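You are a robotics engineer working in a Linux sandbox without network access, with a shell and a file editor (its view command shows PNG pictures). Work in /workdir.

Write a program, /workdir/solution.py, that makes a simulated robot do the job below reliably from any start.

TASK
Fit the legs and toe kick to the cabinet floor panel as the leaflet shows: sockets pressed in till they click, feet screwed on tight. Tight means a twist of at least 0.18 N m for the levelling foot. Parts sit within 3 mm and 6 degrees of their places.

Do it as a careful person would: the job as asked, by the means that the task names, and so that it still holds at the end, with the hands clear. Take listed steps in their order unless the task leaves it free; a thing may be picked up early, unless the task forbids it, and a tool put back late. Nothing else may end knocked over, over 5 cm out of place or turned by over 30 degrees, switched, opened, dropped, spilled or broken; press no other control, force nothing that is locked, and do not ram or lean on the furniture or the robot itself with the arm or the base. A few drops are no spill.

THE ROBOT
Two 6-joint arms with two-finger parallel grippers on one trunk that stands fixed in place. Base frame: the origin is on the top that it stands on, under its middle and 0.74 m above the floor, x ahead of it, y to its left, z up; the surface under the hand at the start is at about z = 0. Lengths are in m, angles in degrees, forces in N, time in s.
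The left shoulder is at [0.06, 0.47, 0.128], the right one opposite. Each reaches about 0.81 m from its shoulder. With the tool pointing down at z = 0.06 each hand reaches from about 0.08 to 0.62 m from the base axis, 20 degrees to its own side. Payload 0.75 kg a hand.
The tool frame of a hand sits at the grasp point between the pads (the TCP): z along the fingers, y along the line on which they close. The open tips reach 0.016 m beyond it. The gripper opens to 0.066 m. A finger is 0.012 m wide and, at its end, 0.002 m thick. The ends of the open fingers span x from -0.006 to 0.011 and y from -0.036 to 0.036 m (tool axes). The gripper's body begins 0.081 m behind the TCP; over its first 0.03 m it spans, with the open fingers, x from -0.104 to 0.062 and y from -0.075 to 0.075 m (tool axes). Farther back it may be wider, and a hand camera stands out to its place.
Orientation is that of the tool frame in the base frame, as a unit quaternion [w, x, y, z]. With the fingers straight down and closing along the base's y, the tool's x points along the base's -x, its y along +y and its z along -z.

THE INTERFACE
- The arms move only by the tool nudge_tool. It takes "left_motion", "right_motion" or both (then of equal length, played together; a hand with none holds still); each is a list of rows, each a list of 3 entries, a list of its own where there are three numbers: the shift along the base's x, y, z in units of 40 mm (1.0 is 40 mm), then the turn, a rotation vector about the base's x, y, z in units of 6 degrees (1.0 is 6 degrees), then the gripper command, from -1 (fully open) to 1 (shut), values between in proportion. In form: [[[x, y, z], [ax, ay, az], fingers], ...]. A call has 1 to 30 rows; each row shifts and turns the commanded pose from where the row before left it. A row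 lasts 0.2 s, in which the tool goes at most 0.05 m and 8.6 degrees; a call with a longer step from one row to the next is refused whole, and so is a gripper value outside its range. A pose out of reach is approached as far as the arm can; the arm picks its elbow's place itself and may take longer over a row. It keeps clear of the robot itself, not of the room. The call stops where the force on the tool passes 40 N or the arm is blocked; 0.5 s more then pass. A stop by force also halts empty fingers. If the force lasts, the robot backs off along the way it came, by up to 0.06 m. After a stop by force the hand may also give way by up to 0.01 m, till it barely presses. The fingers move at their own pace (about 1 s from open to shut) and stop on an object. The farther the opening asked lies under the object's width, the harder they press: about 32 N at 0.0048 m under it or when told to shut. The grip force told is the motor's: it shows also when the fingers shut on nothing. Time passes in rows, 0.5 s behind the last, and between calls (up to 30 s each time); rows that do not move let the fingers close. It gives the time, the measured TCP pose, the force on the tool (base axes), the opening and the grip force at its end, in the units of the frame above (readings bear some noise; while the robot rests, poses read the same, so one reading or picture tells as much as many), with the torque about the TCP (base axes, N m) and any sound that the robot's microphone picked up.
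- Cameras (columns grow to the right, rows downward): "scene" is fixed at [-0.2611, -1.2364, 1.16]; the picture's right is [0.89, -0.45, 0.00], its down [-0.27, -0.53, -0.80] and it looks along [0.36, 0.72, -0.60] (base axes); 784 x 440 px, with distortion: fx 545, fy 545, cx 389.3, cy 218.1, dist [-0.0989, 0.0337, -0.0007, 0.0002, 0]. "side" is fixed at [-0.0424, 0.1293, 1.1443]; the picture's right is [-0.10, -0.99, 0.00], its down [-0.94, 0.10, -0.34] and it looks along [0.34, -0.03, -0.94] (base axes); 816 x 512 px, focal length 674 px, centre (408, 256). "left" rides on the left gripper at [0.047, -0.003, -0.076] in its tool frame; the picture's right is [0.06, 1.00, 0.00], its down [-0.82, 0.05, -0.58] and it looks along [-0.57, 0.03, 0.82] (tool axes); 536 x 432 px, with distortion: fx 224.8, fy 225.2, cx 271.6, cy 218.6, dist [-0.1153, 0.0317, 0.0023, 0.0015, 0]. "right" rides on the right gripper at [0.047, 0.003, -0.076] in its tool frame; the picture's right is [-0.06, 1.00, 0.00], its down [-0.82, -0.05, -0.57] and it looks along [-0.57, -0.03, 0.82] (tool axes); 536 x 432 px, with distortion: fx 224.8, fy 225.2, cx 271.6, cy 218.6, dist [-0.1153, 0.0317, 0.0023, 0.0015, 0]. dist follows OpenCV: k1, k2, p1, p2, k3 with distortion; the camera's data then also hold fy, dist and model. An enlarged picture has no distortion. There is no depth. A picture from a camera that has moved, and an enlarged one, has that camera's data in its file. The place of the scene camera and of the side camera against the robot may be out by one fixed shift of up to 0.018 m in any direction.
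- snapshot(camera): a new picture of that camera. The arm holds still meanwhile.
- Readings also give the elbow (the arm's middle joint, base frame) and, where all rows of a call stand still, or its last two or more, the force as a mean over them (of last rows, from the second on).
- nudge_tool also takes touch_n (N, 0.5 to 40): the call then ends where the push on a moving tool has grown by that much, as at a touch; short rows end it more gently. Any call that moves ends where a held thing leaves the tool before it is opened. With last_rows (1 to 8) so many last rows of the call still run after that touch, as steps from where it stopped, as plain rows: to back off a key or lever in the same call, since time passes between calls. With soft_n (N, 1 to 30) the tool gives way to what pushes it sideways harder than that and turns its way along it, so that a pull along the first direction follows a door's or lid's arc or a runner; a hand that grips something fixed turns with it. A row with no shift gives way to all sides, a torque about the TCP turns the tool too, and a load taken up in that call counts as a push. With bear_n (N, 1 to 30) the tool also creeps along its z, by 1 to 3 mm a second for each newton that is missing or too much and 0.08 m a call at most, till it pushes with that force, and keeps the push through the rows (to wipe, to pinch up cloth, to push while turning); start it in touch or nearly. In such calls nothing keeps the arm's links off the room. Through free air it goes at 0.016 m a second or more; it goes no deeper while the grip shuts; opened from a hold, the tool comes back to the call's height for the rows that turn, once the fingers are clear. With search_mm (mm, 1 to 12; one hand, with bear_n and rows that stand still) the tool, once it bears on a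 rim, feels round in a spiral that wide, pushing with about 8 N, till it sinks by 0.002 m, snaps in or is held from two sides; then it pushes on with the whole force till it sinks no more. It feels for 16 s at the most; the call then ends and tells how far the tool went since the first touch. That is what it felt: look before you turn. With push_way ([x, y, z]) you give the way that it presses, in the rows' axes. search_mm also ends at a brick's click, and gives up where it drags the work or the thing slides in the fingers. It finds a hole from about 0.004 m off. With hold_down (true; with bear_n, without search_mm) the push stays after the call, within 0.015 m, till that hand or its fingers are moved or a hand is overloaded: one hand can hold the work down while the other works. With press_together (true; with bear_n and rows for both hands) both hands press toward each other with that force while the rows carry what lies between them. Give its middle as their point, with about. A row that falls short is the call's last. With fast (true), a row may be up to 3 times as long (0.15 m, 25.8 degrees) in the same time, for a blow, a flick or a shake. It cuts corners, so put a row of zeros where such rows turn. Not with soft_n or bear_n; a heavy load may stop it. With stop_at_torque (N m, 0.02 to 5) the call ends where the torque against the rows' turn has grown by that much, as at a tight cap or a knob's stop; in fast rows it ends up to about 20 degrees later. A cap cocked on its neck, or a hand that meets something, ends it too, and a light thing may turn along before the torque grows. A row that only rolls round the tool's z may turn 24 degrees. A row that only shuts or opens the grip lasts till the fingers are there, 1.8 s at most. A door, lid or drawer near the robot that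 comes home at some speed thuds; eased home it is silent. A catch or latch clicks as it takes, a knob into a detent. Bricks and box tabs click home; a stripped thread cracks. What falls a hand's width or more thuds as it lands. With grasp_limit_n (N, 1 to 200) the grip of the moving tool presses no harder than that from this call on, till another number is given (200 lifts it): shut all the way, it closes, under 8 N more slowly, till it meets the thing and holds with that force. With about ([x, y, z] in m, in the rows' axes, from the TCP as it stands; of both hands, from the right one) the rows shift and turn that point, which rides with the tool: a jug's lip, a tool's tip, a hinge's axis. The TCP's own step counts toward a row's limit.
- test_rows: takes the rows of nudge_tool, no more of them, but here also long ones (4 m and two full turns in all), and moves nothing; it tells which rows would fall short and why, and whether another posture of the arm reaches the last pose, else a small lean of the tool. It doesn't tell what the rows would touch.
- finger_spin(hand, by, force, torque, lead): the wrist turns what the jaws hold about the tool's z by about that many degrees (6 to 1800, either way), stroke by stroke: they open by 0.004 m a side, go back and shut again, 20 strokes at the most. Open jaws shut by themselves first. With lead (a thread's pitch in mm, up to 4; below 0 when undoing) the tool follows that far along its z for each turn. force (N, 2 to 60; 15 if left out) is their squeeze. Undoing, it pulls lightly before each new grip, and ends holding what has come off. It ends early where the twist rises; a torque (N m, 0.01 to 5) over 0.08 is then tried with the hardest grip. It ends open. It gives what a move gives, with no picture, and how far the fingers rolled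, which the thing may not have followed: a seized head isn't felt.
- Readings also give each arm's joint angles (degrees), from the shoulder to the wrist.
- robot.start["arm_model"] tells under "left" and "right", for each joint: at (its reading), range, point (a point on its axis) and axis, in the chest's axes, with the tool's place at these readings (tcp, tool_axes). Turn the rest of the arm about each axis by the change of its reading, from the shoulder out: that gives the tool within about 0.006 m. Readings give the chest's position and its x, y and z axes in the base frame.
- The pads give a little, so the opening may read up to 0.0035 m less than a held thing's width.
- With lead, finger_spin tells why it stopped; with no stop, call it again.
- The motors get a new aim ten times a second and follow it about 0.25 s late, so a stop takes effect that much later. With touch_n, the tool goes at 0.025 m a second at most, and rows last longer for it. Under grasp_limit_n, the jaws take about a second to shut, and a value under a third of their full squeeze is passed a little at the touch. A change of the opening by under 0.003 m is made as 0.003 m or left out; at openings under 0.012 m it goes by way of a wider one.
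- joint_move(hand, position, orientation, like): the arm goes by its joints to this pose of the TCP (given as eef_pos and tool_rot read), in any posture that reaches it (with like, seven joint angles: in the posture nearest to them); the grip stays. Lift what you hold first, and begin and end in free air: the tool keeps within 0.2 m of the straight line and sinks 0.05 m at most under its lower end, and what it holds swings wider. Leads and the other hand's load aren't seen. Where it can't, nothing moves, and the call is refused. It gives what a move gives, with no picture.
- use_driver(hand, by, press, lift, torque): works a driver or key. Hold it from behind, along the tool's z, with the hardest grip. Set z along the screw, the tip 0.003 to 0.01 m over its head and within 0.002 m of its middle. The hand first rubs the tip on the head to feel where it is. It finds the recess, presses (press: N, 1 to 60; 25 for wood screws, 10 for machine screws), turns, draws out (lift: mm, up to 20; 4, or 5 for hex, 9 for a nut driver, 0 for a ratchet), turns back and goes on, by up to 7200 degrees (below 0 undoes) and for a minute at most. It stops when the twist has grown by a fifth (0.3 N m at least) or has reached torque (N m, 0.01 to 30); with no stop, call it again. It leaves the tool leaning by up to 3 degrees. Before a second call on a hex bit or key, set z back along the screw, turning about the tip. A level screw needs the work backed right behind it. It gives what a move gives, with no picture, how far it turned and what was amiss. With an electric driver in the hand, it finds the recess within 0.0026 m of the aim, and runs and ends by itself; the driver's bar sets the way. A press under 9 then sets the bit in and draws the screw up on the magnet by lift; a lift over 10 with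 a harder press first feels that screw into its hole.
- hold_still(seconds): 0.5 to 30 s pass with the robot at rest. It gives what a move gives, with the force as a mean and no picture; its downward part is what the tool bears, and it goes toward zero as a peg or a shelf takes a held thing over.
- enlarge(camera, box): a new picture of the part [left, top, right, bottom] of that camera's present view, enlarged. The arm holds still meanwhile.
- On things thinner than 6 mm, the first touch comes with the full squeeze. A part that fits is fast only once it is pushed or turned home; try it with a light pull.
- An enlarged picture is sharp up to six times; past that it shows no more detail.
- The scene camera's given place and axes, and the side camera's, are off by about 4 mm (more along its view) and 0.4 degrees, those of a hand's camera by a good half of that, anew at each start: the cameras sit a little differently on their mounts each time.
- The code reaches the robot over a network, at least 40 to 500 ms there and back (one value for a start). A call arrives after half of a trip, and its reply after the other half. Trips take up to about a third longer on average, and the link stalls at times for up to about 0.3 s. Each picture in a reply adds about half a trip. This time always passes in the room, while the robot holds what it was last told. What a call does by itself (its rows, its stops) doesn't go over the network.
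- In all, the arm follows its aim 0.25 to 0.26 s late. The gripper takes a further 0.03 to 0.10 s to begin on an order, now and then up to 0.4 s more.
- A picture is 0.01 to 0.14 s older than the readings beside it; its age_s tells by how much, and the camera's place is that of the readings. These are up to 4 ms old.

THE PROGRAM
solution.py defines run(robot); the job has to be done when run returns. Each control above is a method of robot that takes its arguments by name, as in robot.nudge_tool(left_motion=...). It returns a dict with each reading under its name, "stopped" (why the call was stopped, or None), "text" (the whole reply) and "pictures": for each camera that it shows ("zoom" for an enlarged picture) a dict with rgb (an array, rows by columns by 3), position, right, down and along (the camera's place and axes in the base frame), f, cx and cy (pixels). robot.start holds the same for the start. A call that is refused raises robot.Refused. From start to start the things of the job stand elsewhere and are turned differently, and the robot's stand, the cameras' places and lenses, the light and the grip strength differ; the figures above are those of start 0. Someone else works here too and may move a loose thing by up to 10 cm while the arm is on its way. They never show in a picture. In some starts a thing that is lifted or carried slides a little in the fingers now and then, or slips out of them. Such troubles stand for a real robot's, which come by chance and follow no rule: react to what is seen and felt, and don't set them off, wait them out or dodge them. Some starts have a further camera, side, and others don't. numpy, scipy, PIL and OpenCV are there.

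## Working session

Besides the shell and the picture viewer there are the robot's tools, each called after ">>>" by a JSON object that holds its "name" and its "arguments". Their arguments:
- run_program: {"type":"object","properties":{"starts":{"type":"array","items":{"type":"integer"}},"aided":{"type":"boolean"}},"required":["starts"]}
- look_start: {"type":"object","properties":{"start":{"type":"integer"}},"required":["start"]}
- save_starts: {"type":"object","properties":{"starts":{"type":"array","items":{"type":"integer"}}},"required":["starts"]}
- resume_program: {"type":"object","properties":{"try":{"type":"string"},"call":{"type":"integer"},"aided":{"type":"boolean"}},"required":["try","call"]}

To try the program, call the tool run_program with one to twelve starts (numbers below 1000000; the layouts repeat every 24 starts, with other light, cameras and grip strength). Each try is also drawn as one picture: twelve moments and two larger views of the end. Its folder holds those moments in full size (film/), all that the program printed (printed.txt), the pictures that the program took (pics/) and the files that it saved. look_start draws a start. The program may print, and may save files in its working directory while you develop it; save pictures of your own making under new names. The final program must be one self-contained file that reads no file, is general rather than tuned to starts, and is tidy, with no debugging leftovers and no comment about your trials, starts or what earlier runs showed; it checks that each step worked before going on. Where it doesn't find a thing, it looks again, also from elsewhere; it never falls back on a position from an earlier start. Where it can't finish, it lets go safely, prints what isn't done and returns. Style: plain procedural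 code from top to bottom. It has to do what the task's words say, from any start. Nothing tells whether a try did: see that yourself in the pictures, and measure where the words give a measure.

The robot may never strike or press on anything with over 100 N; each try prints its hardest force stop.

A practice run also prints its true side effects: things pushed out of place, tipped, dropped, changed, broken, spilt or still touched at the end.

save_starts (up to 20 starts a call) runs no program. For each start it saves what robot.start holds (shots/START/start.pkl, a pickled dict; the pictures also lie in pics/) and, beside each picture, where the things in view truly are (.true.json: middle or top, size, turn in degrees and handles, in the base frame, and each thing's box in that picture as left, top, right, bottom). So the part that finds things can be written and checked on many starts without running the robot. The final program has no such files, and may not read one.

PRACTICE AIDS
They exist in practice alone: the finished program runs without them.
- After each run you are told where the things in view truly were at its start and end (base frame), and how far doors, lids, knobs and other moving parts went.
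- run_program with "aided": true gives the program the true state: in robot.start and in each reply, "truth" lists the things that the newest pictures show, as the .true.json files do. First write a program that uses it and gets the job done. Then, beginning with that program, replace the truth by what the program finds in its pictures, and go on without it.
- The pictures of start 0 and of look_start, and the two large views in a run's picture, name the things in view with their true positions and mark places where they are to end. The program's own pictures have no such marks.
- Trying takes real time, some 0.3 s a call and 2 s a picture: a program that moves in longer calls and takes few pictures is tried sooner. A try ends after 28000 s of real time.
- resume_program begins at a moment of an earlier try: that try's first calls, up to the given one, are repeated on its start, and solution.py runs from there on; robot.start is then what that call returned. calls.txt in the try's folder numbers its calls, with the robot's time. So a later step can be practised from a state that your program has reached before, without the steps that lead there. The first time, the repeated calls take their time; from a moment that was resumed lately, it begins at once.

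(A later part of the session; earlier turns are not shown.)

```bash
cd /workdir; cat src/40_fit.py src/50_arm.py
```

```text
# ---------------------------------------------------------------- fitting shapes to pictures

def make_view(picture):
    """An undistorted picture with its lens and its gradients."""
    tone = cv2.GaussianBlur(np.sqrt(picture["rgb"].astype(np.float32) / 255), (0, 0), 0.8)
    slopes = [cv2.Sobel(tone, cv2.CV_32F, *axis, scale=1 / 8) for axis in ((1, 0), (0, 1))]
    return {"rgb": picture["rgb"], "slopes": slopes, "f": picture["f"], "centre": np.array([picture["cx"], picture["cy"]])}


def project(view, points):
    """Pixels and depths of points of the base frame."""
    local = (points - view["camera"][:3, 3]) @ view["camera"][:3, :3]
    depth = np.maximum(local[..., 2], 1e-3)
    return local[..., :2] / depth[..., None] * view["f"] + view["centre"], depth


def on_plane(view, pixels, z):
    """The points at height z that these pixels show."""
    pixels = np.atleast_2d(pixels)
    rays = np.c_[(pixels - view["centre"]) / view["f"], np.ones(len(pixels))] @ view["camera"][:3, :3].T
    eye = view["camera"][:3, 3]
    return eye + rays * ((z - eye[2]) / np.minimum(rays[:, 2], -1e-3))[:, None]


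def inside_picture(view, pixels, border=2):
    height, width = view["rgb"].shape[:2]
    return np.all((pixels >= border) & (pixels <= [width - 1 - border, height - 1 - border]), axis=-1)


def hidden(points, eye, solids, frame, margin):
    """Which points the solids, placed at frame and grown by margin, hide from the eye."""
    points, eye = apply(inv(frame), points), apply(inv(frame), eye)
    result = np.zeros(len(points), bool)
    for body in solids:
        normals = body["faces"][:, :3]
        rate = (points - eye) @ normals.T
        share = (margin - body["faces"][:, 3] - normals @ eye) / np.where(rate == 0, 1e-12, rate)
        enter = np.where(rate < 0, share, 0).max(axis=1)
        result |= enter < np.minimum(np.where(rate >= 0, share, 1).min(axis=1), 1)
    return result


def visible_edges(view, model, frame, blockers=()):
    """The model's edge samples that the view shows: points and directions in the model's frame."""
    samples, eye = model["samples"], view["camera"][:3, 3]
    towards = apply(inv(frame), eye) - samples[:, :3]
    one, other = (np.sum(samples[:, k:k + 3] * towards, axis=1) > 0 for k in (6, 9))
    samples = samples[(one != other) | (one & (samples[:, 12] > 0))]
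    samples = samples[inside_picture(view, project(view, apply(frame, samples[:, :3]))[0])]
    for solids, place, margin in [(model["solids"], frame, -0.2 * MM), *view["blockers"], *blockers]:
        samples = samples[~hidden(apply(frame, samples[:, :3]), eye, solids, place, margin)]
    return samples[:, :6]


def on_outline(view, model, frame, samples):
    """Those samples behind which nothing more of the model lies, unless they are too few."""
    eye = view["camera"][:3, 3]
    beyond = eye + 3 * (apply(frame, samples[:, :3]) - eye)
    outer = ~hidden(beyond, eye, model["solids"], frame, -0.3 * MM)
    return samples[outer] if outer.sum() > 20 else samples


def edge_offsets(view, samples, frame, reach):
    """For each sample, the likeliest edge across it within reach (m).

    Gives the offsets (pixels), their trust (0 to 1) and how they change with the pose.
    """
    points = apply(frame, samples[:, :3])
    pixels, depth = project(view, points)
    along = project(view, points + samples[:, 3:] @ frame[:3, :3].T * 1e-4)[0] - pixels
    normals = along[:, ::-1] * [1, -1] / np.maximum(norm(along, axis=1), 1e-9)[:, None]
    width = np.clip(reach * view["f"] / depth, 1.5, 40)[:, None]
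    steps = np.arange(-np.ceil(width.max()) - 1, np.ceil(width.max()) + 1.1, 0.5)
    grid = (pixels[:, None] + steps[None, :, None] * normals[:, None]).astype(np.float32)
    gx, gy = (cv2.remap(slope, grid, None, cv2.INTER_LINEAR) for slope in view["slopes"])
    nx, ny = normals[:, 0, None, None], normals[:, 1, None, None]
    across, beside = norm(gx * nx + gy * ny, axis=2), norm(gx * ny - gy * nx, axis=2)
    middle = across[:, 1:-1]
    peak = (middle > across[:, :-2]) & (middle >= across[:, 2:]) & (np.abs(steps[1:-1]) <= width)
    strength = np.maximum(middle - 1.5 * beside[:, 1:-1], 0) ** 2
    trust = peak * strength / (strength + (FAINT_EDGE * max(1, reach / (1.5 * MM))) ** 2)
    best = np.argmax(trust * (1 - 0.6 * (steps[1:-1] / width) ** 2).clip(0), axis=1)
    rows = np.arange(len(samples))
    before, at, after = (across[rows, best + k] for k in range(3))
    offsets = steps[best + 1] + 0.25 * (before - after) / np.minimum(before - 2 * at + after, -1e-9)
    slant = np.sum(normals * (pixels - view["centre"]), axis=1) / view["f"]
    pull = np.c_[normals, -slant] @ view["camera"][:3, :3].T * (view["f"] / depth)[:, None]
    trust = trust[rows, best]
    return np.where(trust > 0, offsets, 0), trust, np.c_[pull, np.cross(points - frame[:3, 3], pull)], width[:, 0]


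def fit(views, model, guess, spread, reach, blockers=()):
    """Refine a pose by the edges in the views.

    spread: how far the guess may be out in x, y, z (m) and about them (rad); reach: how far to
    look for edges at first (m). Gives the pose, the share of its edges that were found and the
    pose's covariance.
    """
    frame, prior = guess, np.diag(1 / np.square(spread))
    share, information = 0.0, prior
    for round_, span in enumerate(np.geomspace(reach, 0.4 * MM, 9)):
        if round_ % 3 == 0:
            shown = [(view, visible_edges(view, model, frame, blockers)) for view in views]
            shown = [(view, on_outline(view, model, frame, samples) if span > 3.5 * MM else samples)
                     for view, samples in shown if len(samples) > 8]
        if not shown:
            return guess, 0.0, inv(prior)
        offsets, trust, slopes, width = (np.concatenate(column) for column in zip(
            *[edge_offsets(view, samples, frame, span) for view, samples in shown]))
        step, noise = np.zeros(6), np.maximum(width / 2.5, 0.5)
        for _ in range(4):
            weights = trust / (1 + ((offsets - slopes @ step) / noise) ** 2) ** 2 / (3 * noise) ** 2
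            information = prior + slopes.T @ (slopes * weights[:, None])
            step = np.linalg.solve(information, slopes.T @ (weights * offsets) + prior @ difference(guess, frame))
        frame = displaced(frame, step)
        share = np.mean(trust * (np.abs(offsets - slopes @ step) < 0.7 * width))
    return frame, share, inv(information)


# ---------------------------------------------------------------- the arms

UPPER_ARM = np.array([0.05955, 0.0, 0.3])
FOREARM = 0.3
WRIST_TO_TOOL = 0.1998
LONGEST_REACH = 0.596
JOINT_RANGES = np.array([[-168, 168], [-97, 64], [25, 172], [-100, 100], [12, 119], [-167, 167]]) * DEG
JOINT_PLAY = np.array([0.3, 0.55, 0.38, 0.09, 0.07, 0.2]) * DEG
JOINT_STIFFNESS = np.array([100, 265, 227, 40, 45, 30])
JOINT_SAG = np.array([0, 2.1, 1.9, 3.0, 3.5, 0]) * DEG
WIDEST_GAP = 66 * MM


def pitch(angle):
    return pose(matrix=rotation([0, angle, 0]))


def forward(arm, joints):
    """The tool's pose at these six joint angles."""
    spin = -arm["side"]
    elbow = pose(arm["shoulder"], spin * joints[0]) @ pitch(joints[1]) @ pose(UPPER_ARM) @ pitch(joints[2])
    wrist = elbow @ pose(FOREARM * UP, spin * joints[3]) @ pitch(joints[4])
    return wrist @ pose(WRIST_TO_TOOL * UP, spin * joints[5])


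def levers(arm, joints, point=(0, 0, 0)):
    """How a point of the tool moves with each joint: one row for each."""
    spot = apply(forward(arm, joints), point)
    return np.array([apply(forward(arm, joints + 1e-4 * unit), point) - spot for unit in np.eye(6)]) / 1e-4


def wrist_of(tool):
    return tool[:3, 3] - WRIST_TO_TOOL * tool[:3, 2]


def wrist_angles(arm, joints, orientation):
    """The last three joint angles that, after the first three of these, give the tool this orientation."""
    spin = -arm["side"]
    rest = rotation([0, -joints[1] - joints[2], 0]) @ rotation([0, 0, -spin * joints[0]]) @ orientation
    return [spin * np.arctan2(rest[1, 2], rest[0, 2]), np.arccos(np.clip(rest[2, 2], -1, 1)),
            spin * np.arctan2(rest[2, 1], -rest[2, 0])]


def inverse(arm, tool):
    """The joint angles for this pose of the tool, elbow up; the arm stretches towards a pose out of reach."""
    x, y, z = wrist_of(tool) - arm["shoulder"]
    upper, kink = norm(UPPER_ARM), np.arctan2(UPPER_ARM[0], UPPER_ARM[2])
    bend = np.arccos(np.clip((x * x + y * y + z * z - upper ** 2 - FOREARM ** 2) / (2 * upper * FOREARM), -1, 1))
    lean = np.arctan2(np.hypot(x, y), z) - np.arctan2(FOREARM * np.sin(bend), upper + FOREARM * np.cos(bend))
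    joints = [-arm["side"] * np.arctan2(y, x), lean - kink, bend + kink]
    return np.r_[joints, wrist_angles(arm, joints, tool[:3, :3])]


def in_reach(arm, tool):
    joints = inverse(arm, tool)
    return (norm(wrist_of(tool) - arm["shoulder"]) <= LONGEST_REACH
            and np.all((joints > JOINT_RANGES[:, 0]) & (joints < JOINT_RANGES[:, 1])))


def tool_down(position, yaw):
    """Fingers straight down, with the camera looking along the heading yaw."""
    return pose(position, yaw) @ pitch(np.pi)


def camera_pose(picture):
    axes = np.c_[picture["right"], picture["down"], picture["along"]]
    return pose(picture["position"], matrix=Rotation.from_matrix(axes).as_matrix())


def tool_reading(reply, name):
    turn = Rotation.from_quat(np.roll(reply[name + "_tool_rot"], -1))
    return pose(reply[name + "_eef_pos"], matrix=turn.as_matrix())


def make_arm(start, name, side):
    """An arm's state. The true joint angles are the readings plus the offsets, found by calibration."""
    lens = start["pictures"][name]
    mount = inv(tool_reading(start, name)) @ camera_pose(lens)
    shoulder = np.array([0.06, 0.47 * side, 0.128])
    arm = {"name": name, "side": side, "given_shoulder": shoulder, "shoulder": shoulder, "given_mount": mount,
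           "mount": mount, "offsets": np.zeros(6), "play": np.zeros(6), "opening": WIDEST_GAP, "load": None,
           "lens": lens}
    note_readings(arm, start)
    return arm


def note_readings(arm, reply):
    """Take the joint angles from a reply, and refine them by the tool's position, which reads more finely."""
    name, nominal = arm["name"], arm | {"shoulder": arm["given_shoulder"]}
    joints = np.delete(reply[name + "_joint angles"], 2) * DEG
    slopes, miss = levers(nominal, joints), reply[name + "_eef_pos"] - forward(nominal, joints)[:3, 3]
    arm["readings"] = joints + slopes @ np.linalg.solve(slopes.T @ slopes + 0.15 ** 2 * np.eye(3), miss)
    arm["gap"] = reply[name + "_finger_gap"]


def joints_of(arm):
    return arm["readings"] + arm["offsets"]


def tool_of(arm):
    return forward(arm, joints_of(arm))


def command_for(arm, readings, play):
    """The commanded pose at which the joints rest at these readings: ahead by their play, and above by their sag."""
    return forward(arm, readings + play + JOINT_SAG * levers(arm, readings, -0.11 * UP)[:, 2])


def row(arm, step=np.zeros(6)):
    fingers = 1 - 2 * arm["opening"] / WIDEST_GAP
    return [(step[:3] / (40 * MM)).tolist(), (step[3:] / (6 * DEG)).tolist(), float(fingers)]


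def nudge(robot, arm, rows, **options):
    reply = robot.nudge_tool(**{arm["name"] + "_motion": rows}, **options)
    note_readings(arm, reply)
    if reply["stopped"]:
        arm["play"] = np.zeros(6)
    return reply


def rows_along(arm, path, pace=1.0):
    """Rows that lead through these joint angles. Each joint is led ahead by its play, so that it follows at once."""
    rows, joints = [], joints_of(arm)
    command = command_for(arm, arm["readings"], arm["play"])
    for goal in path:
        whole = difference(forward(arm, goal), forward(arm, joints))
        count = int(max(norm(whole[:3]) / (36 * MM), np.abs(goal - joints).max() / (8.2 * DEG)) / pace) + 1
        moving = np.abs(goal - joints) > np.maximum(JOINT_PLAY / 8, 0.02 * DEG)
        arm["play"] = np.where(moving, np.sign(goal - joints) * JOINT_PLAY, arm["play"])
        for between in np.linspace(joints, goal, count + 1)[1:]:
            following = command_for(arm, between - arm["offsets"], arm["play"])
            step = difference(following, command)
            parts = int(max(norm(step[:3]) / (49 * MM), norm(step[3:]) / (8.5 * DEG)) / max(pace, 1)) + 1
            rows += [row(arm, step / parts)] * parts
            command = following
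        joints = goal
    return rows


def move(robot, arm, path, pace=1.0, rest=1, **options):
    """Lead the arm through a list of joint angles. Gives the last reply, which tells whether it was stopped."""
    if pace > 1:
        options["fast"] = True
    small = (np.abs(path[-1] - joints_of(arm)) < 1.5 * DEG) | [True, False, False, False, False, False]
    q0, p0 = joints_of(arm), arm["play"]  #dbg
    rows = rows_along(arm, path, pace) + [row(arm)] * rest
    for first in range(0, len(rows), 30):
        reply = nudge(robot, arm, rows[first:first + 30], **options)
        if reply["stopped"]:
            return reply
    MOVES.append((SPY.n, arm["name"], q0, p0, list(path), arm["play"], joints_of(arm), reply[arm["name"] + "_ft_force"], arm["load"] is not None))  #dbg
    arm["play"] = np.clip(arm["play"] + small * (path[-1] - joints_of(arm)), -JOINT_PLAY, JOINT_PLAY)
    return reply


def line(arm, start, goal):
    """Joint angles along the straight line from one pose of the tool to another."""
    step = difference(goal, start)
    count = int(max(norm(step[:3]) / (18 * MM), norm(step[3:]) / (6 * DEG))) + 1
    return [inverse(arm, displaced(start, step * share)) for share in np.linspace(0, 1, count + 1)[1:]]


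def go_straight(robot, arm, goal, rest=1):
    """Tells whether the tool got there unhindered."""
    return not move(robot, arm, line(arm, tool_of(arm), goal), 0.6, rest)["stopped"]


def swung(arm, goal, point):
    """Joint angles that bring a point of the tool to where the goal has it by the wrist alone, which has the least play."""
    spot = apply(goal, point)
    planned, actual = wrist_of(goal) - spot, wrist_of(tool_of(arm)) - spot
    swing = np.cross(planned, actual) / norm(planned) / norm(actual)
    return np.r_[joints_of(arm)[:3], wrist_angles(arm, joints_of(arm), rotation(swing) @ goal[:3, :3])], norm(swing)


def settle(robot, arm, goal, point, tolerance):
    """Bring the tool to the goal so that a point that rides with it is within the tolerance, seen from above."""
    for _ in range(6):
        tool = tool_of(arm)
        miss, turn = apply(goal, point) - apply(tool, point), difference(goal, tool)[3:]
        log('    settle', miss / MM, turn / DEG, arm["play"] / DEG)  #dbg
        level = abs(miss[2]) < 2 * MM
        if level and norm(miss[:2]) < tolerance and norm(turn[:2]) < 1.2 * DEG and abs(turn[2]) < 0.6 * DEG:
            break
        joints, swing = swung(arm, goal, point)
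        if move(robot, arm, [joints if level and swing < 0.9 * DEG else inverse(arm, goal)], rest=2)["stopped"]:
            return False
    return norm(apply(goal, point) - apply(tool_of(arm), point)) < 4 * MM


def urge(robot, arm, change):
    """Change the motors' aims by these angles. What the joints don't follow stays in their play, as a push."""
    aim = arm["readings"] + arm["play"]
    step = difference(*(command_for(arm, arm["readings"], arm["play"] + more) for more in (change, 0)))
    parts = int(max(norm(step[:3]) / (20 * MM), norm(step[3:]) / (4 * DEG))) + 1
    reply = nudge(robot, arm, [row(arm, step / parts)] * parts + [row(arm)] * 2)
    if not reply["stopped"]:
        arm["play"] = aim + change - arm["readings"]
    return reply


def set_fingers(robot, arm, opening):
    arm["opening"] = opening
    return nudge(robot, arm, [row(arm)])


def look(robot, arm, around=None):
    """A view from the arm's camera: all of it, or enlarged round some points of the base frame."""
    lens = arm["lens"]
    size = np.array(lens["rgb"].shape[1::-1])
    low, high = np.zeros(2), size
    if around is not None:
        local = apply(inv(tool_of(arm) @ arm["mount"]), around)
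        flat = np.clip(local[:, :2] / np.maximum(local[:, 2:], 0.01), -1.5, 1.5)
        pixels = flat * (1 + lens["dist"][0] * np.minimum(np.sum(flat ** 2, axis=1), 1))[:, None] * lens["f"]
        half = size * np.clip(np.max(np.ptp(pixels, axis=0) / size) / 2 + 0.04, 0.1, 0.5)
        middle = np.clip((pixels.min(axis=0) + pixels.max(axis=0)) / 2 + [lens["cx"], lens["cy"]], half, size - half)
        low, high = middle - half, middle + half
    picture = robot.enlarge(camera=arm["name"], box=[int(edge) for edge in (*low, *high)])["pictures"]["zoom"]
    arm["readings"] = inverse(arm | {"shoulder": arm["given_shoulder"]}, camera_pose(picture) @ inv(arm["given_mount"]))
    return aligned(make_view(picture) | {"arm": arm, "readings": arm["readings"], "fingers": fingers(arm["gap"])})


def aligned(view):
    """The view with its camera and the fingers in it placed by the arm's present calibration."""
    arm = view["arm"]
    tool = forward(arm, view["readings"] + arm["offsets"])
    return view | {"camera": tool @ arm["mount"], "blockers": [(view["fingers"], tool, 2 * MM)]}
```

```bash
cd /workdir; cat src/60_search.py src/62_find.py src/65_calib.py src/70_plan.py
```

```text
# ---------------------------------------------------------------- searching the table

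CELL = 3 * MM
GRID = np.stack(np.meshgrid(np.arange(-0.06, 0.76, CELL), np.arange(-0.75, 0.81, CELL), indexing="ij"), axis=-1)
WHITE, PLAIN, DARK, ORANGE, EDGE = range(5)


def along(outline, count):
    """So many points on each side of an outline."""
    shares = (np.arange(count) + 0.5) / count
    return np.concatenate([outline + share * (np.roll(outline, -1, axis=0) - outline) for share in shares])


def lined_up(start, end, count):
    return np.linspace(start, end, count) * MM


# For each kind: the range of turns to try, and probes as (points at one height, look, whether it is to show there).
ROUND_PROBES = [(circle(width, 32, sides=12), DARK, width < 52) for width in (30, 46, 62, 84)]
PROBES = {
    "panel": (180 * DEG, [(along(rectangle(310, 250, 18), 5), WHITE, True),
                          (along(rectangle(370, 310, 18), 5), WHITE, False)]),
    "leaflet": (15 * DEG, [(along(rectangle(80, 405, 10, centre=(52, 0)), 7), PLAIN, True),
                           (along(rectangle(104, 435, 10, centre=(50, 0)), 7), PLAIN, False)]),
    "socket": (0, ROUND_PROBES),
    "foot": (0, ROUND_PROBES),
    "leg": (0, [(circle(14, z, sides=4), PLAIN, True) for z in (10, 50, 80)]
            + [(circle(width, z, sides=8), PLAIN, False) for width, z in ((50, 32), (38, 80))]),
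    "clip": (360 * DEG, [(along(rectangle(35, 35, 10), 2), ORANGE, True), (rectangle(12, 12, 10), ORANGE, False),
                         (lined_up((0, 26, 10), (0, 40, 10), 3), ORANGE, True)]),
    "board": (180 * DEG, [(lined_up((-165, y, 92), (165, y, 92), 16), EDGE, y != 0) for y in (-8, 0, 0, 8)]
              + [(lined_up((-x, 0, 92), (x, 0, 92), 2), EDGE, x == 170) for x in (160, 170)]),
}


def looks_of(view):
    """Masks of the pixels that are white, colourless, dark, orange or on an edge, and of those beside the fingers.

    Colours are judged against the wood of the table.
    """
    tone = np.log(cv2.GaussianBlur(view["rgb"].astype(np.float32), (0, 0), 0.7) + 6)
    warmth, redness, light = tone[..., 0] - tone[..., 2], tone[..., 0] - tone[..., 1], tone[..., 1]
    height, width = light.shape
    pixels = np.stack(np.meshgrid(np.arange(1.5, width, 4), np.arange(1.5, height, 4)), axis=-1)
    free = ~hidden(on_plane(view, pixels.reshape(-1, 2), 0), view["camera"][:3, 3], *view["blockers"][0])
    free = cv2.resize(free.reshape(pixels.shape[:2]).astype(np.float32), (width, height)) > 0.9
    lit = free & (light >= np.percentile(light[free], 25))
    wood = lit & (warmth > np.percentile(warmth[lit], 90) - 0.2)
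    plain = warmth < np.median(warmth[wood]) - 0.22
    white = plain & (tone[..., 2] > np.median(tone[..., 2][wood]) + 0.15)
    dark = (light < np.median(light[wood]) - 0.6) & (warmth < np.median(warmth[wood]))
    orange = (redness > np.median(redness[wood]) + 0.28) & ~plain
    slope = sum(np.sum(slope ** 2, axis=2) for slope in view["slopes"])
    edge = slope / (slope + (2 * FAINT_EDGE) ** 2)
    return (np.dstack([white, plain, dark, orange, edge, free]) * free[..., None]).astype(np.float32)


def evidence(views, z):
    """For each cell of the grid at height z, the share of the views that show each look there. Steep views count most."""
    points = np.dstack([GRID, np.full(GRID.shape[:2], z)])
    total = np.zeros((*GRID.shape[:2], 6), np.float32)
    for view in views:
        if "looks" not in view:
            view["looks"] = looks_of(view)
        rays = points - view["camera"][:3, 3]
        weight = (rays[..., 2] ** 2 / np.sum(rays ** 2, axis=2)) ** 2
        pixels = project(view, points)[0].astype(np.float32)
        total += cv2.remap(view["looks"], pixels, None, cv2.INTER_LINEAR) * weight[..., None]
    return total[..., :5] / (total[..., 5:] + 0.02)


def candidates(views, kind, count, maps, base=0.0, allowed=True):
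    """The likeliest poses of a thing that stands at height base, with their scores. maps keeps the evidence."""
    turns, probes = PROBES[kind]
    reach = max(norm(points[:, :2], axis=1).max() for points, _, _ in probes)
    border, layers = int(reach / CELL) + 1, []
    for points, look_, wanted in probes:
        z = round(base + points[0, 2], 3)
        if z not in maps:
            maps[z] = evidence(views, z)
        layer = np.pad(maps[z][..., look_], border)
        layers.append((layer if wanted else 1 - layer) / len(points) / len(probes))
    rows, columns = GRID.shape[:2]
    best, best_yaw = np.zeros((2, rows, columns))
    for yaw in np.linspace(-turns / 2, turns / 2, int(turns * reach / CELL) + 1):
        score = np.zeros((rows, columns), np.float32)
        for (points, _, _), layer in zip(probes, layers):
            for i, j in np.round(apply(pose(yaw=yaw), points)[:, :2] / CELL).astype(int) + border:
                score += layer[i:i + rows, j:j + columns]
        best_yaw[score > best] = yaw
        best = np.maximum(best, score * allowed)
    found = []
    for _ in range(count):
        cell = np.unravel_index(best.argmax(), best.shape)
        found.append((pose([*GRID[cell], base], best_yaw[cell]), best[cell]))
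        best[norm(GRID - GRID[cell], axis=2) < 35 * MM] = 0
    return found


STANDING = [6 * MM, 6 * MM, 2 * MM, 0.3 * DEG, 0.3 * DEG, 12 * DEG]
OTHER_TURNS = {"socket": (0, 30, 60), "leg": (0, 30, 60), "board": (0, 180)}
LEAST_SCORE = {"socket": 0.76, "foot": 0.76, "leg": 0.74, "clip": 0.78, "board": 0.68}
USUAL_SHARE = {"socket": 0.7, "foot": 0.8, "leg": 0.62, "clip": 0.62, "board": 0.68}
LEAST_QUALITY = 0.68
RACK_HEIGHT = 10 * MM


def best_views(views, kind, frame):
    """The few views that show most of a thing, from near and from above."""
    def merit(view):
        eye = view["camera"][:3, 3]
        shown = inside_picture(view, project(view, corners)[0]) & ~hidden(corners, eye, *view["blockers"][0])
        return shown.mean() ** 3 * (eye[2] - frame[2, 3]) / norm(eye - frame[:3, 3]) ** 2

    corners = corners_of(kind, frame)
    merits = np.array([merit(view) for view in views])
    return [views[i] for i in np.argsort(-merits)[:3] if merits[i] > 0.4 * merits.max()]


def examine(views, kind, guess):
    """Fit a standing part near the guess. Gives its pose and its quality: how well it fits, 1 being as usual."""
    views = best_views(views, kind, guess)
    fits = [fit(views, SHAPES[kind], guess @ pose(yaw=turn * DEG), STANDING, 7 * MM)
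            for turn in OTHER_TURNS.get(kind, (0,))]
    frame, share, _ = max(fits, key=lambda result: result[1])
    return frame, share / USUAL_SHARE[kind]


def missing(world):
    return [kind for kind, total in PARTS.items() if len(of_kind(world, kind)) < total]


def add_part(world, kind, frame):
    """Add a part to the world, unless that place is taken or none of its kind is missing."""
    thing = {"kind": kind, "pose": frame, "done": False}
    thing["site"] = site_of(world, thing)
    others = all_but(world, world["panel"])
    apart = distance_to(corners_of(kind, frame), others).min() > -3 * MM
    apart &= all(spacing(frame, other["pose"]) > 25 * MM for other in others)
    if kind in missing(world) and (apart if thing["site"] is None else thing["site"] in free_sites(world, kind)):
        world["things"].append(thing)


def find_parts(world, views):
    """Add those missing parts that the views show to the world. Gives the spots that deserve a closer look."""
    cells = np.c_[GRID.reshape(-1, 2), np.full(GRID[..., 0].size, 9 * MM)]
    to_panel = distance_to(cells, [world["panel"]]).reshape(GRID.shape[:2])
    vacant = distance_to(cells + 15 * MM * UP, world["things"]).reshape(GRID.shape[:2]) > 5 * MM
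    maps, found = {}, []
    for kind in missing(world):
        grounds = [(0.0, to_panel > 0), (PANEL_TOP, to_panel < 0)] + [(RACK_HEIGHT, to_panel > 0)] * (kind == "board")
        for base, ground in grounds:
            for guess, score in candidates(views, kind, 2 * PARTS[kind] + 1, maps, base, vacant & ground):
                if score > LEAST_SCORE[kind]:
                    found.append((*examine(views, kind, guess), kind))
        if kind == world["step"]:
            found += [(*examine(views, kind, seat(world, kind, site)), kind) for site in free_sites(world, kind)]
    found.sort(key=lambda result: -result[1])
    for frame, quality, kind in found:
        if quality > LEAST_QUALITY:
            add_part(world, kind, frame)
    log('  found', [(kind, round(quality, 2), frame[:3, 3].round(3).tolist()) for frame, quality, kind in found[:22]], 'missing', missing(world))  #dbg
    return [frame[:3, 3] for frame, _, kind in found
            if kind in missing(world) and distance_to([frame[:3, 3] + 25 * MM * UP], world["things"])[0] > 5 * MM]


# ---------------------------------------------------------------- calibration

def hole_marks(view, frame):
    """The panel's holes that show as dark spots where this pose puts them: their places on it and their pixels."""
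    holes = np.c_[HOLES, np.full(len(HOLES), PANEL_TOP / MM)] * MM
    pixels, depth = project(view, apply(frame, holes))
    shown = inside_picture(view, pixels, 14) & ~hidden(apply(frame, holes), view["camera"][:3, 3], *view["blockers"][0])
    marks = []
    for hole, pixel, radius in zip(holes[shown], pixels[shown], 8 * MM * view["f"] / depth[shown]):
        size = 2 * int(radius + 1) + 1
        patch = cv2.getRectSubPix(view["rgb"][..., 2].astype(np.float32), (size, size), tuple(pixel))
        dark = np.clip((0.85 - patch / np.percentile(patch, 75)) / 0.4, 0, 1)
        offsets = np.arange(size) - size // 2
        shift = np.array([dark.sum(axis=0) @ offsets, dark.sum(axis=1) @ offsets]) / max(dark.sum(), 1e-6)
        if dark.max() > 0.4 and dark.mean() < 0.4 and norm(shift) < radius / 3:
            marks.append(np.r_[hole, pixel + shift])
    return np.array(marks) if len(marks) >= max(6, 0.7 * shown.sum()) else None


def sight_panel(view, guess, search=True):
    """The panel's pose in one view and the marks of its holes, or None."""
    def guesses():
        yield guess
        for place, _ in candidates([view], "panel", 3, {}) if search else ():
            yield from (place, place @ pose(yaw=np.pi))

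    for start in guesses():
        for reach in (8 * MM, 20 * MM):
            frame, share, _ = fit([view], SHAPES["panel"], start, [25 * MM] * 3 + [6 * DEG] * 3, reach)
            marks = hole_marks(view, frame) if share > 0.7 else None
            if marks is not None:
                return frame, marks
    return None


def calibrate(arms, panel, sightings):
    """Find the joint offsets, the camera mounts and the panel's place that explain all sightings of its holes."""
    def set_up(values):
        for arm, own in zip(arms, values[3:].reshape(2, 15)):
            arm.update(offsets=own[:6], shoulder=arm["given_shoulder"] + own[6:9],
                       mount=displaced(arm["given_mount"], own[9:]))
        return pose([*values[:2], 0], values[2])

    def misfit(values):
        place = set_up(values)
        misses = [project(aligned(view), apply(place, marks[:, :3]))[0] - marks[:, 3:] for view, marks in sightings]
        return np.r_[np.concatenate(misses).ravel() / 0.4, values[3:] / spread]

    spread = np.tile([0.6 * DEG] * 3 + [3 * DEG] * 3 + [8 * MM, 8 * MM, 1.5 * MM] + [2.5 * MM] * 3 + [0.25 * DEG] * 3, 2)
    start = least_squares(misfit, np.r_[panel[:2, 3], yaw_of(panel), np.zeros(30)], x_scale=0.01, max_nfev=10).x
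    return set_up(least_squares(misfit, start, x_scale=0.01, loss="soft_l1", f_scale=2, max_nfev=10).x)


# ---------------------------------------------------------------- planning

CARRYING_HEIGHT = 0.165
FINGERTIP = 13 * MM
RELAY_COST = 3.0


def grasp_of(kind, heading, lean):
    """The pose of the tool in a part's frame: from above, leaning about the line on which the fingers close."""
    height = HANDLING[kind]["height"] * MM + 5 * MM * abs(np.sin(lean))
    return tool_down(height * UP, heading) @ pitch(lean) @ pose(-FINGERTIP * UP)


def grasps(kind, headings=None):
    return [grasp_of(kind, heading * DEG, lean * DEG) for heading in headings or HANDLING[kind]["headings"]
            for lean in (0, 8, -8, 16, -16, 24, -24, 32, -32)]


def way_in(kind):
    """From how far above its seat a part is led straight down."""
    return (FITS[kind]["touch"] + 14) * MM


def hand_points(opening, load=None):
    """Points on the hand and on what it holds, in the tool's frame."""
    points = [shape(fingers(opening) + HAND_BODY, step=12)["samples"][:, :3]]
    if load is not None:
        points.append(apply(load["hold"], SHAPES[load["kind"]]["samples"][::5, :3]))
    return np.concatenate(points)


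def room(points, tools, things):
    """The least distance between these things and the points, carried through these poses of the tool."""
    swept = np.concatenate([apply(tool, points) for tool in tools])
    low, high = swept.min(axis=0) - 30 * MM, swept.max(axis=0) + 30 * MM
    boxes = [corners_of(thing["kind"], thing["pose"]) for thing in things]
    near = [thing for thing, box in zip(things, boxes) if np.all((box.max(axis=0) > low) & (box.min(axis=0) < high))]
    return distance_to(swept, near).min()


def drawn_in(arm, tool, reach=LONGEST_REACH - 0.1 * MM):
    """The pose, shifted towards the shoulder as far as is needed to have the wrist within this distance of it."""
    offset = wrist_of(tool) - arm["shoulder"]
    share = min(1.0, np.sqrt(max(reach ** 2 - offset[2] ** 2, 0.01)) / norm(offset[:2]))
    return pose([*(offset[:2] * (share - 1)), 0]) @ tool


def ascent(arm, tool, points):
    """Poses from this one up to where the lowest of the points clears everything on the table."""
    rise = max(0.0, CARRYING_HEIGHT - apply(tool, points)[:, 2].min())
    return [drawn_in(arm, raised(tool, height)) for height in np.linspace(0, rise, int(rise / (25 * MM)) + 2)]


def route(world, arm, goal):
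    """Joint angles that lead up, across and down to the goal, round the tall things if they are in the way."""
    points = hand_points(arm["opening"], arm["load"])
    up, down = ascent(arm, tool_of(arm), points), ascent(arm, goal, points)[::-1]
    best = None
    for reach, lift in ((LONGEST_REACH, 0), (0.53, 0), (0.47, 0), (0.56, 0.06), (0.5, 0.06), (0.52, 0.12), (0.41, 0)):
        stops = [up[-1], *(drawn_in(arm, raised(end, lift), reach) for end in (up[-1], down[0])), down[0]]
        across = [inverse(arm, stop) for stop in stops]
        swept = [forward(arm, joints) for a, b in zip(across, across[1:])
                 for joints in np.linspace(a, b, int(np.abs(b - a).max() / (5 * DEG)) + 2)[1:-1]]
        spare = min(room(points, swept + stops[1:3], all_but(world, arm["load"])), 20 * MM)
        if best is None or spare > best[0] + 2 * MM:
            best = spare, across
        if spare == 20 * MM:
            break
    log('  route spare', round(best[0] / MM)) if best[0] < 15 * MM else None  #dbg
    return [inverse(arm, tool) for tool in up[1:-1]] + best[1] + [inverse(arm, tool) for tool in down[1:]]


def stretch_of(arm, tool):
    return norm(wrist_of(tool) - arm["shoulder"])


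def strain(arm, tool, height):
    """How awkward it is for the arm to come straight down to this pose from that height; infinite if it can't."""
    if not (in_reach(arm, raised(tool, height)) and in_reach(arm, tool)):
        return np.inf
    stretch = max(0.0, stretch_of(arm, tool) - 0.55) / 0.05
    return (tilt_of(tool) / (12 * DEG)) ** 2 + 0.5 * stretch + 0.3 * (inverse(arm, tool)[5] / (120 * DEG)) ** 2


def crowding(world, arm, thing, grasp, place):
    """A cost for how near the hand and the part come to other things on the way down to a place."""
    kind, tool = thing["kind"], place @ grasp
    hand = hand_points(HANDLING[kind]["opening"] * MM)
    loaded = hand_points(HANDLING[kind]["width"] * MM, thing | {"hold": inv(grasp)})
    others = [other for other in all_but(world, thing, world["panel"]) if spacing(other["pose"], place) > 15 * MM]
    above = [high for high in ascent(arm, tool, loaded) if high[2, 3] > tool[2, 3] + way_in(kind)]
    spare = min(room(hand, [tool, raised(tool, 15 * MM)] + ascent(arm, tool, hand), others),
                room(loaded, above + [raised(tool, way_in(kind))], others))
    return np.inf if spare < 1 * MM else (max(0.0, 14 * MM - spare) / (6 * MM)) ** 2


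def plan(world, things, places):
    """The cheapest way to take one of these parts to one of these places: (cost, arm, part, grasp, place)."""
    kind, options = things[0]["kind"], []
    for arm in world["arms"]:
        for grasp in grasps(kind):
            ends = [strain(arm, place @ grasp, way_in(kind)) for place in places]
            for thing in things if min(ends) < np.inf else ():
                start = strain(arm, thing["pose"] @ grasp, 45 * MM)
                options += [(start + end, arm, thing, grasp, place) for end, place in zip(ends, places)]
    best = (np.inf,)
    for cost, arm, thing, grasp, place in sorted(options, key=lambda option: option[0]):
        if cost >= best[0]:
            break
        cost += crowding(world, arm, thing, grasp, thing["pose"])
        if cost < best[0]:
            cost += crowding(world, arm, thing, grasp, place)
        if cost < best[0]:
            best = cost, arm, thing, grasp, place
    return best


def free_spots(world, kind):
    """Poses at which a part can stand free on the panel or the table, those that both arms reach best first."""
    panel, spots = world["panel"], []
    outline = SHAPES[kind]["samples"][::12, :3] * [1, 1, 0]
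    for x in np.arange(0.18, 0.4, 0.025):
        for y in np.arange(-0.15, 0.16, 0.025):
            on_panel = np.all(np.abs(apply(inv(panel["pose"]), [x, y, 0])[:2]) < [0.13, 0.1])
            spots += [pose([x, y, PANEL_TOP * on_panel], yaw_of(panel["pose"]) + turn)
                      for turn in np.arange(0, 359 / HANDLING[kind]["alike"], 45) * DEG]
    points = np.concatenate([apply(raised(spot, 22 * MM if spot[2, 3] else 10 * MM), outline) for spot in spots])
    spare = distance_to(points, [thing for thing in world["things"] if thing is not any_load(world)])
    spare = spare.reshape(len(spots), -1).min(axis=1)
    costs = [max(norm(spot[:2, 3] - arm["shoulder"][:2]) for arm in world["arms"]) for spot in spots]
    return [spots[i] for i in np.argsort(costs - 3 * np.minimum(spare, 22 * MM)) if spare[i] > 12 * MM]


def any_load(world):
    return next((arm["load"] for arm in world["arms"] if arm["load"] is not None), None)


def plan_relay(world, things, places):
    """Like plan, but to a free spot from which the part goes on to one of the places more easily."""
    kind = things[0]["kind"]
    onward = [(plan(world, [{"kind": kind, "pose": spot}], places)[0], spot) for spot in free_spots(world, kind)[:16]]
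    best = (np.inf,)
    for cost, spot in sorted(onward, key=lambda option: option[0]):
        if cost + RELAY_COST >= best[0] - 0.5:
            break
        first, *way = plan(world, things, all_turns(kind, spot))
        if first + cost + RELAY_COST < best[0]:
            best = first + cost + RELAY_COST, *way
    return best


def plan_strokes(world, foot):
    """The arm, the grasp and the falling turns of it with which a foot is best screwed on; or None."""
    hand, others = hand_points(WIDEST_GAP), all_but(world, foot)
    turns, centre, best = np.arange(720, 0, -8) * DEG, pose(foot["pose"][:3, 3]), (0, None)
    for arm in world["arms"]:
        for grasp in grasps("foot", [0]):
            tools = [centre @ pose(yaw=turn) @ grasp for turn in turns[:45]]
            usable = [in_reach(arm, tool) and stretch_of(arm, tool) < 0.59 and abs(inverse(arm, tool)[5]) < 160 * DEG
                      and room(hand, [tool, raised(tool, -THREAD_LENGTH)], others) > 2 * MM for tool in tools] * 2
            for first in range(45):
                count = usable[first:].index(False)
                merit = min(count * 8 * DEG, 300 * DEG) - 2 * tilt_of(grasp) + 70 * DEG
                if count > 4 and merit > best[0]:
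                    best = merit, (arm, grasp, turns[first:first + count])
    return best[1]
```

```bash
cd /workdir; cat src/75_survey.py src/90_main.py dev/h.py dev/m.py
```

```text
# ---------------------------------------------------------------- getting to know the table

# Ways to look at a spot: so many degrees aside and so many metres short of it, at this height, with this roll.
STANCES = [(0, 0.08, 0.25, 0), (-8, 0.1, 0.24, -95), (8, 0.04, 0.2, -50), (0, 0.03, 0.15, 0), (0, 0.16, 0.19, 60),
           (12, 0.07, 0.2, 100), (-10, 0.12, 0.28, 30), (10, 0.12, 0.28, -30), (0, 0.0, 0.22, -120)]

# Stations from which an arm's camera covers its side of the table.
SWEEP = [(75, 0.33, 0.3, 0, -90), (52, 0.33, 0.3, 0, -90), (29, 0.33, 0.3, 0, -90), (6, 0.33, 0.3, 0, -90),
         (-17, 0.33, 0.3, 0, -90), (-40, 0.3, 0.3, 0, -90), (-18, 0.48, 0.28, 14, 0), (10, 0.48, 0.28, 14, 0),
         (38, 0.48, 0.28, 14, 0)]


def make_world(start):
    """All that is known of the arms and the table. The panel is first looked for between the hands."""
    arms = [make_arm(start, "left", 1), make_arm(start, "right", -1)]
    panel = {"kind": "panel", "pose": pose([np.mean([tool_of(arm)[0, 3] for arm in arms]), 0, 0])}
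    stands = [{"kind": "pedestal", "pose": pose(arm["shoulder"] * [1, 1, 0])} for arm in arms]
    things = [{"kind": "pole", "pose": pose()}, *stands, panel]
    return {"arms": arms, "panel": panel, "things": things, "hints": [], "sweeps": 0, "step": None}


def station(arm, bearing, radius, height, lean=0.0, roll=0.0):
    """A pose of the tool by its bearing from the shoulder (degrees, towards the middle) and its distance."""
    spot = pose(arm["shoulder"] * [1, 1, 0], -arm["side"] * bearing * DEG) @ pose([radius, 0, height])
    return spot @ pitch(np.pi - lean * DEG) @ pose(yaw=arm["side"] * roll * DEG)


def facing(arm, target, aside, short, height, roll):
    """A pose of the tool whose camera has the target in its free field beside the fingers."""
    x, y, _ = target - arm["shoulder"]
    bearing = aside - arm["side"] * np.arctan2(y, x) / DEG
    tool = station(arm, bearing, np.clip(np.hypot(x, y) - short, 0.22, 0.49), height, 0, roll)
    for _ in range(3):
        ray = target - (tool @ arm["mount"])[:3, 3]
        tool = turned(tool, np.cross(tool[:3, :3] @ [-0.12, 0, 0.99], ray / norm(ray)), tool[:3, 3])
    return drawn_in(arm, tool)


def park(robot, world, arm):
    goal = station(arm, 0, 0.3, 0.28)
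    if norm(difference(goal, tool_of(arm))[:3]) > 30 * MM:
        move(robot, arm, route(world, arm, goal))


def travel(robot, world, arm, goal, rest=2):
    """Park the other arm and take this one to the goal. Tells whether it got there unhindered."""
    for other in world["arms"]:
        if other is not arm:
            park(robot, world, other)
    return not move(robot, arm, route(world, arm, goal), rest=rest)["stopped"]


def views_from(robot, world, arm, tools):
    """A view from each of these poses that the arm can safely take."""
    hand, views = hand_points(arm["opening"], arm["load"]), []
    for tool in tools:
        if in_reach(arm, tool) and room(hand, [tool], all_but(world, arm["load"])) > 10 * MM:
            travel(robot, world, arm, tool, rest=3)
            views.append(look(robot, arm))
    return views


def survey(robot, world):
    """Calibrate both arms on the panel's holes and look over the whole table. Tells whether both saw the panel."""
    panel, views, sightings = world["panel"], [], []

    def count(arm):
        return sum(view["arm"] is arm for view, _ in sightings)

    def learn_from(view):
        sighting = sight_panel(aligned(view), panel["pose"], search=len(sightings) < 2 or not count(view["arm"]))
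        if sighting:
            sightings.append((view, sighting[1]))
            panel["pose"] = calibrate(world["arms"], panel["pose"] if sightings[1:] else sighting[0], sightings)

    for arm in world["arms"]:
        for number, stance in enumerate(STANCES):
            if number < 6 or count(arm) < 4:
                for view in views_from(robot, world, arm, [facing(arm, panel["pose"][:3, 3], *stance)]):
                    views.append(view)
                    learn_from(view)
        views += views_from(robot, world, arm, [station(arm, *place) for place in SWEEP])
    for view in views:
        if all(view is not used for used, _ in sightings):
            learn_from(view)
    log('sightings', [count(arm) for arm in world["arms"]], np.array([np.sqrt(((project(aligned(v), apply(panel['pose'], m[:, :3]))[0] - m[:, 3:]) ** 2).mean()) for v, m in sightings]))  #dbg
    if min(count(arm) for arm in world["arms"]) < 2:
        return False
    views = [aligned(view) for view in views]
    behind = GRID[..., 0] > corners_of("panel", panel["pose"])[:, 0].max()
    world["things"].append({"kind": "leaflet", "pose": candidates(views, "leaflet", 1, {}, 0, behind)[0][0]})
    world["hints"] = find_parts(world, views)[:6]
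    surveyed(world, views)  #dbg
    return True


def views_of_spot(robot, world, spot):
    """Views of a spot and what is round it, by the nearer arm."""
    arm = min(world["arms"], key=lambda arm: norm(spot - arm["shoulder"]))
    stances = [(0, 0.06, 0.22, 0), (-8, 0.1, 0.2, -80), (8, 0.1, 0.2, 60)]
    return views_from(robot, world, arm, [facing(arm, spot, *stance) for stance in stances])


def look_again(robot, world):
    """Look for the missing parts: where something was seen or lost, else all over the table from new stations."""
    if world["hints"]:
        spot = world["hints"].pop(0)
        log('look again at', spot)  #dbg
        world["hints"] = [hint for hint in world["hints"] if norm((hint - spot)[:2]) > 60 * MM]
        views = views_of_spot(robot, world, spot)
        if views:
            find_parts(world, views)
    else:
        world["sweeps"] += 1
        log('sweep again')  #dbg
        change = np.array([8, 0.02, -0.04, 0, 25]) * [world["sweeps"], 1, 1, 1, (-1) ** world["sweeps"]]
        views = [view for arm in world["arms"]
                 for view in views_from(robot, world, arm, [station(arm, *(change + place)) for place in SWEEP])]
        world["hints"] = find_parts(world, views)[:4]
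    save_views(world, views)  #dbg


def forget(world, thing):
    """Note that a part is no longer where it was, so that it is looked for round there."""
    log('lost', thing["kind"], thing["pose"][:3, 3])  #dbg
    world["things"] = all_but(world, thing)
    world["hints"].insert(0, thing["pose"][:3, 3] * [1, 1, 0])
    world["sweeps"] = 0


def track_panel(robot, world, arm):
    """Look where the panel is now; what is fitted to it goes with it. Tells whether it was found."""
    panel, view = world["panel"], look(robot, arm)
    fitted = [thing for thing in all_but(world, arm["load"]) if thing.get("site") is not None]
    model = joined([(SHAPES["panel"], pose())] + [(SHAPES[thing["kind"]] | {"samples": SHAPES[thing["kind"]]["samples"][::3]},
                                                  inv(panel["pose"]) @ thing["pose"]) for thing in fitted])
    if arm["load"] is not None:
        arm["load"]["pose"] = tool_of(arm) @ arm["load"]["hold"]
    blockers = blockers_near(world, panel["pose"], *fitted)

    def guesses():
        yield from ((panel["pose"], reach * MM) for reach in (5, 15, 35))
        for place, _ in candidates([view], "panel", 2, {}):
            yield place @ pose(yaw=np.pi * (abs(yaw_of(inv(place) @ panel["pose"])) > np.pi / 2)), 20 * MM

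    for guess, reach in guesses():
        frame, share, spread = fit([view], model, guess, [reach, reach, MM, 0.2 * DEG, 0.2 * DEG, reach * 5], reach, blockers)
        log('  panel', round(share, 2), rel(frame, panel["pose"]), np.sqrt(np.diag(spread)) / U6)  #dbg
        if share > 0.6:
            shift = levelled(frame, 0) @ inv(panel["pose"])
            for thing in [panel, *fitted]:
                thing["pose"] = shift @ thing["pose"]
            return True
    save(view, [(model, panel["pose"], (0, 255, 0), blockers)], 'nopanel')  #dbg
    return False


def blockers_near(world, frame, *spared):
    """The parts that may hide something at this place, as fit takes them."""
    return [(SHAPES[thing["kind"]]["solids"], thing["pose"], 1.5 * MM) for thing in all_but(world, *spared)
            if thing["kind"] in PARTS and spacing(thing["pose"], frame) < 0.3]


# ---------------------------------------------------------------- the job

def bring(robot, world, loose):
    """Take one of these loose parts to a free site, or to a spot from which it gets there more easily."""
    kind = loose[0]["kind"]
    sites = free_sites(world, kind)
    places = [place for site in sites for place in all_turns(kind, seat(world, kind, site))]
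    direct = plan(world, loose, places)
    relay = plan_relay(world, loose, places) if direct[0] > RELAY_COST + 0.5 else direct
    if min(direct[0], relay[0]) == np.inf:
        log('no plan', kind)  #dbg
        forget(world, loose[0])
        return
    _, arm, thing, grasp, place = relay if relay[0] < direct[0] else direct
    log('plan', kind, round(direct[0], 1), round(relay[0], 1), arm["name"], round(tilt_of(grasp) / DEG), thing["pose"][:3, 3], place[:3, 3])  #dbg
    if take(robot, world, arm, thing, grasp):
        thing["origin"] = thing["pose"]
        if relay[0] < direct[0]:
            put_down(robot, world, arm, place)
        else:
            fit_part(robot, world, arm, min(sites, key=lambda site: spacing(seat(world, kind, site), place)), place)


def carry_out(robot, world, kind):
    """Do one step of the leaflet: fit all parts of this kind. Tells whether they are all done."""
    world["step"] = kind
    for _ in range(8 + 5 * PARTS[kind]):
        while missing(world) and (world["hints"] or world["sweeps"] < (3 if kind in missing(world) else 1)):
            look_again(robot, world)
        checkpoint(world, 'loop')  #dbg
        undone = [thing for thing in of_kind(world, kind) if not thing["done"]]
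        begun = [thing for thing in undone if thing["site"] is not None]
        if not undone:
            break
        if not begun:
            bring(robot, world, undone)
        elif kind == "foot":
            screw_tight(robot, world, begun[0])
        else:
            press_again(robot, world, begun[0])
    return count_done(world, kind) == PARTS[kind]


def count_done(world, kind):
    return sum(thing["done"] for thing in of_kind(world, kind))


def run(robot):
    world = make_world(robot.start)
    if survey(robot, world):
        for kind in PARTS:
            if not carry_out(robot, world, kind):
                break
    else:
        print("The panel was not found.")
    for arm in world["arms"]:
        park(robot, world, arm)
    for kind, total in PARTS.items():
        if count_done(world, kind) < total:
            print(f"Not done: {total - count_done(world, kind)} of {total} of the part '{kind}'.")
import pickle,os,time,sys
np.set_printoptions(suppress=True,linewidth=200,precision=2)
U6=np.array([MM]*3+[DEG]*3)
class Spy:
    def __init__(s,robot,n=0): s.r=robot; s.start=robot.start; s.n=n; s.t=robot.start.get('time',0); s.Refused=robot.Refused; s.truth=robot.start.get('truth'); s.last=robot.start
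    def __getattr__(s,k):
        f=getattr(s.r,k)
        def g(**kw):
            r=f(**kw); s.n+=1; s.t=r.get('time',s.t)
            if 'time' in r: s.last=r
            if r.get('truth'): s.truth=r['truth']
            o={a:b for a,b in kw.items() if not a.endswith('_motion') and a not in('box','camera','push_way')}
            extra=[l for l in r['text'].split('\n') if not l.startswith(('left_','right_','time','chest')) and 'joints allow' not in l] if k!='enlarge' else []
            if r.get('stopped') or any('heard' in l.lower() for l in extra): log('  call',k,o,'|',' '.join(extra)[:700])
            return r
        return g
SPY=None
def log(*a):
    with open('log.txt','a') as f: print(f'[{SPY.n} {SPY.t:.0f}]',*a,file=f)
def slim(v): return {k:x for k,x in v.items() if k not in('slopes','looks','arm')}|{'name':v['arm']['name']}
MOVES=[]
def checkpoint(world,tag=''):
    pickle.dump(MOVES,open('moves.pkl','wb'))
    pickle.dump(world,open(f'ck{SPY.n}.pkl','wb')); log('checkpoint',tag)
def begin(robot):
    global SPY
    if 'arm_model' in robot.start and robot.start['time']==0: SPY=Spy(robot); return SPY,None
    run,n=open('/workdir/resume.txt').read().split()[:2]; SPY=Spy(robot,int(n))
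    return SPY,pickle.load(open(f'/workdir/runs/{run}/ck{n}.pkl','rb'))
def overlay(v,items,sc=1,gamma=.7):
    im=(255*(v['rgb'][:,:,::-1]/255.)**gamma).astype(np.uint8); im=cv2.resize(im,None,fx=sc,fy=sc,interpolation=cv2.INTER_CUBIC)
    for it in items:
        m,T=it[:2]; col=it[2] if len(it)>2 else (0,255,0)
        for u in project(v,apply(T,visible_edges(v,m,T,it[3] if len(it)>3 else ())[:,:3]))[0]: cv2.circle(im,tuple(np.round(((u+.5)*sc-.5)*8).astype(int)),6,col,-1,cv2.LINE_AA,3)
    return im
def tpose(t):
    T=pose([*t['centre'][:2],t['foot_top_z'][0]],t['yaw']*DEG)
    if t['name'].endswith('clip'): T=T@pose([0,-.0125,0])
    if t['name'].endswith('board'): T=T@pose([0,.01,0])
    return t['name'].split()[-1],T
def rel(a,b): return difference(a,b)/U6
def truth_near(T,kind):
    c=[tpose(t)[1:]+(t,) for t in SPY.truth or () if t['name'].endswith(kind)]
    if not c: return None
    F,t=min(c,key=lambda x:spacing(x[0],T)); return t['centre'],t['yaw'],t['tilt'],t['foot_top_z']
def save(v,items,tag): cv2.imwrite(f'o{SPY.n:03d}_{tag}.png',overlay(v,items,1,.6))
def surveyed(world,views):
    for th in world['things'][3:]:
        if SPY.start.get('truth'):
            k,T=min([tpose(t) for t in SPY.start['truth']],key=lambda x:spacing(x[1],th['pose'])); log(th['kind'],k,th['pose'][:3,3],difference(th['pose'],T)[:3]/MM)
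        else: log(th['kind'],th['pose'][:3,3],round(yaw_of(th['pose'])/DEG))
    if os.path.exists('/workdir/keepviews'): pickle.dump((SPY.start,world,[slim(v) for v in views]),open('z.pkl','wb'))
def save_views(world,views): pickle.dump((world,[slim(v) for v in views]),open(f'views{SPY.n}.pkl','wb'))
_run=run
def run(robot):
    robot,world=begin(robot)
    if world is None: return _run(robot)
    kinds=list(PARTS)
    for kind in kinds[kinds.index(world['step']):]:
        if not carry_out(robot,world,kind): break
    for arm in world['arms']: park(robot,world,arm)
    log('END',[count_done(world,k) for k in PARTS])
```

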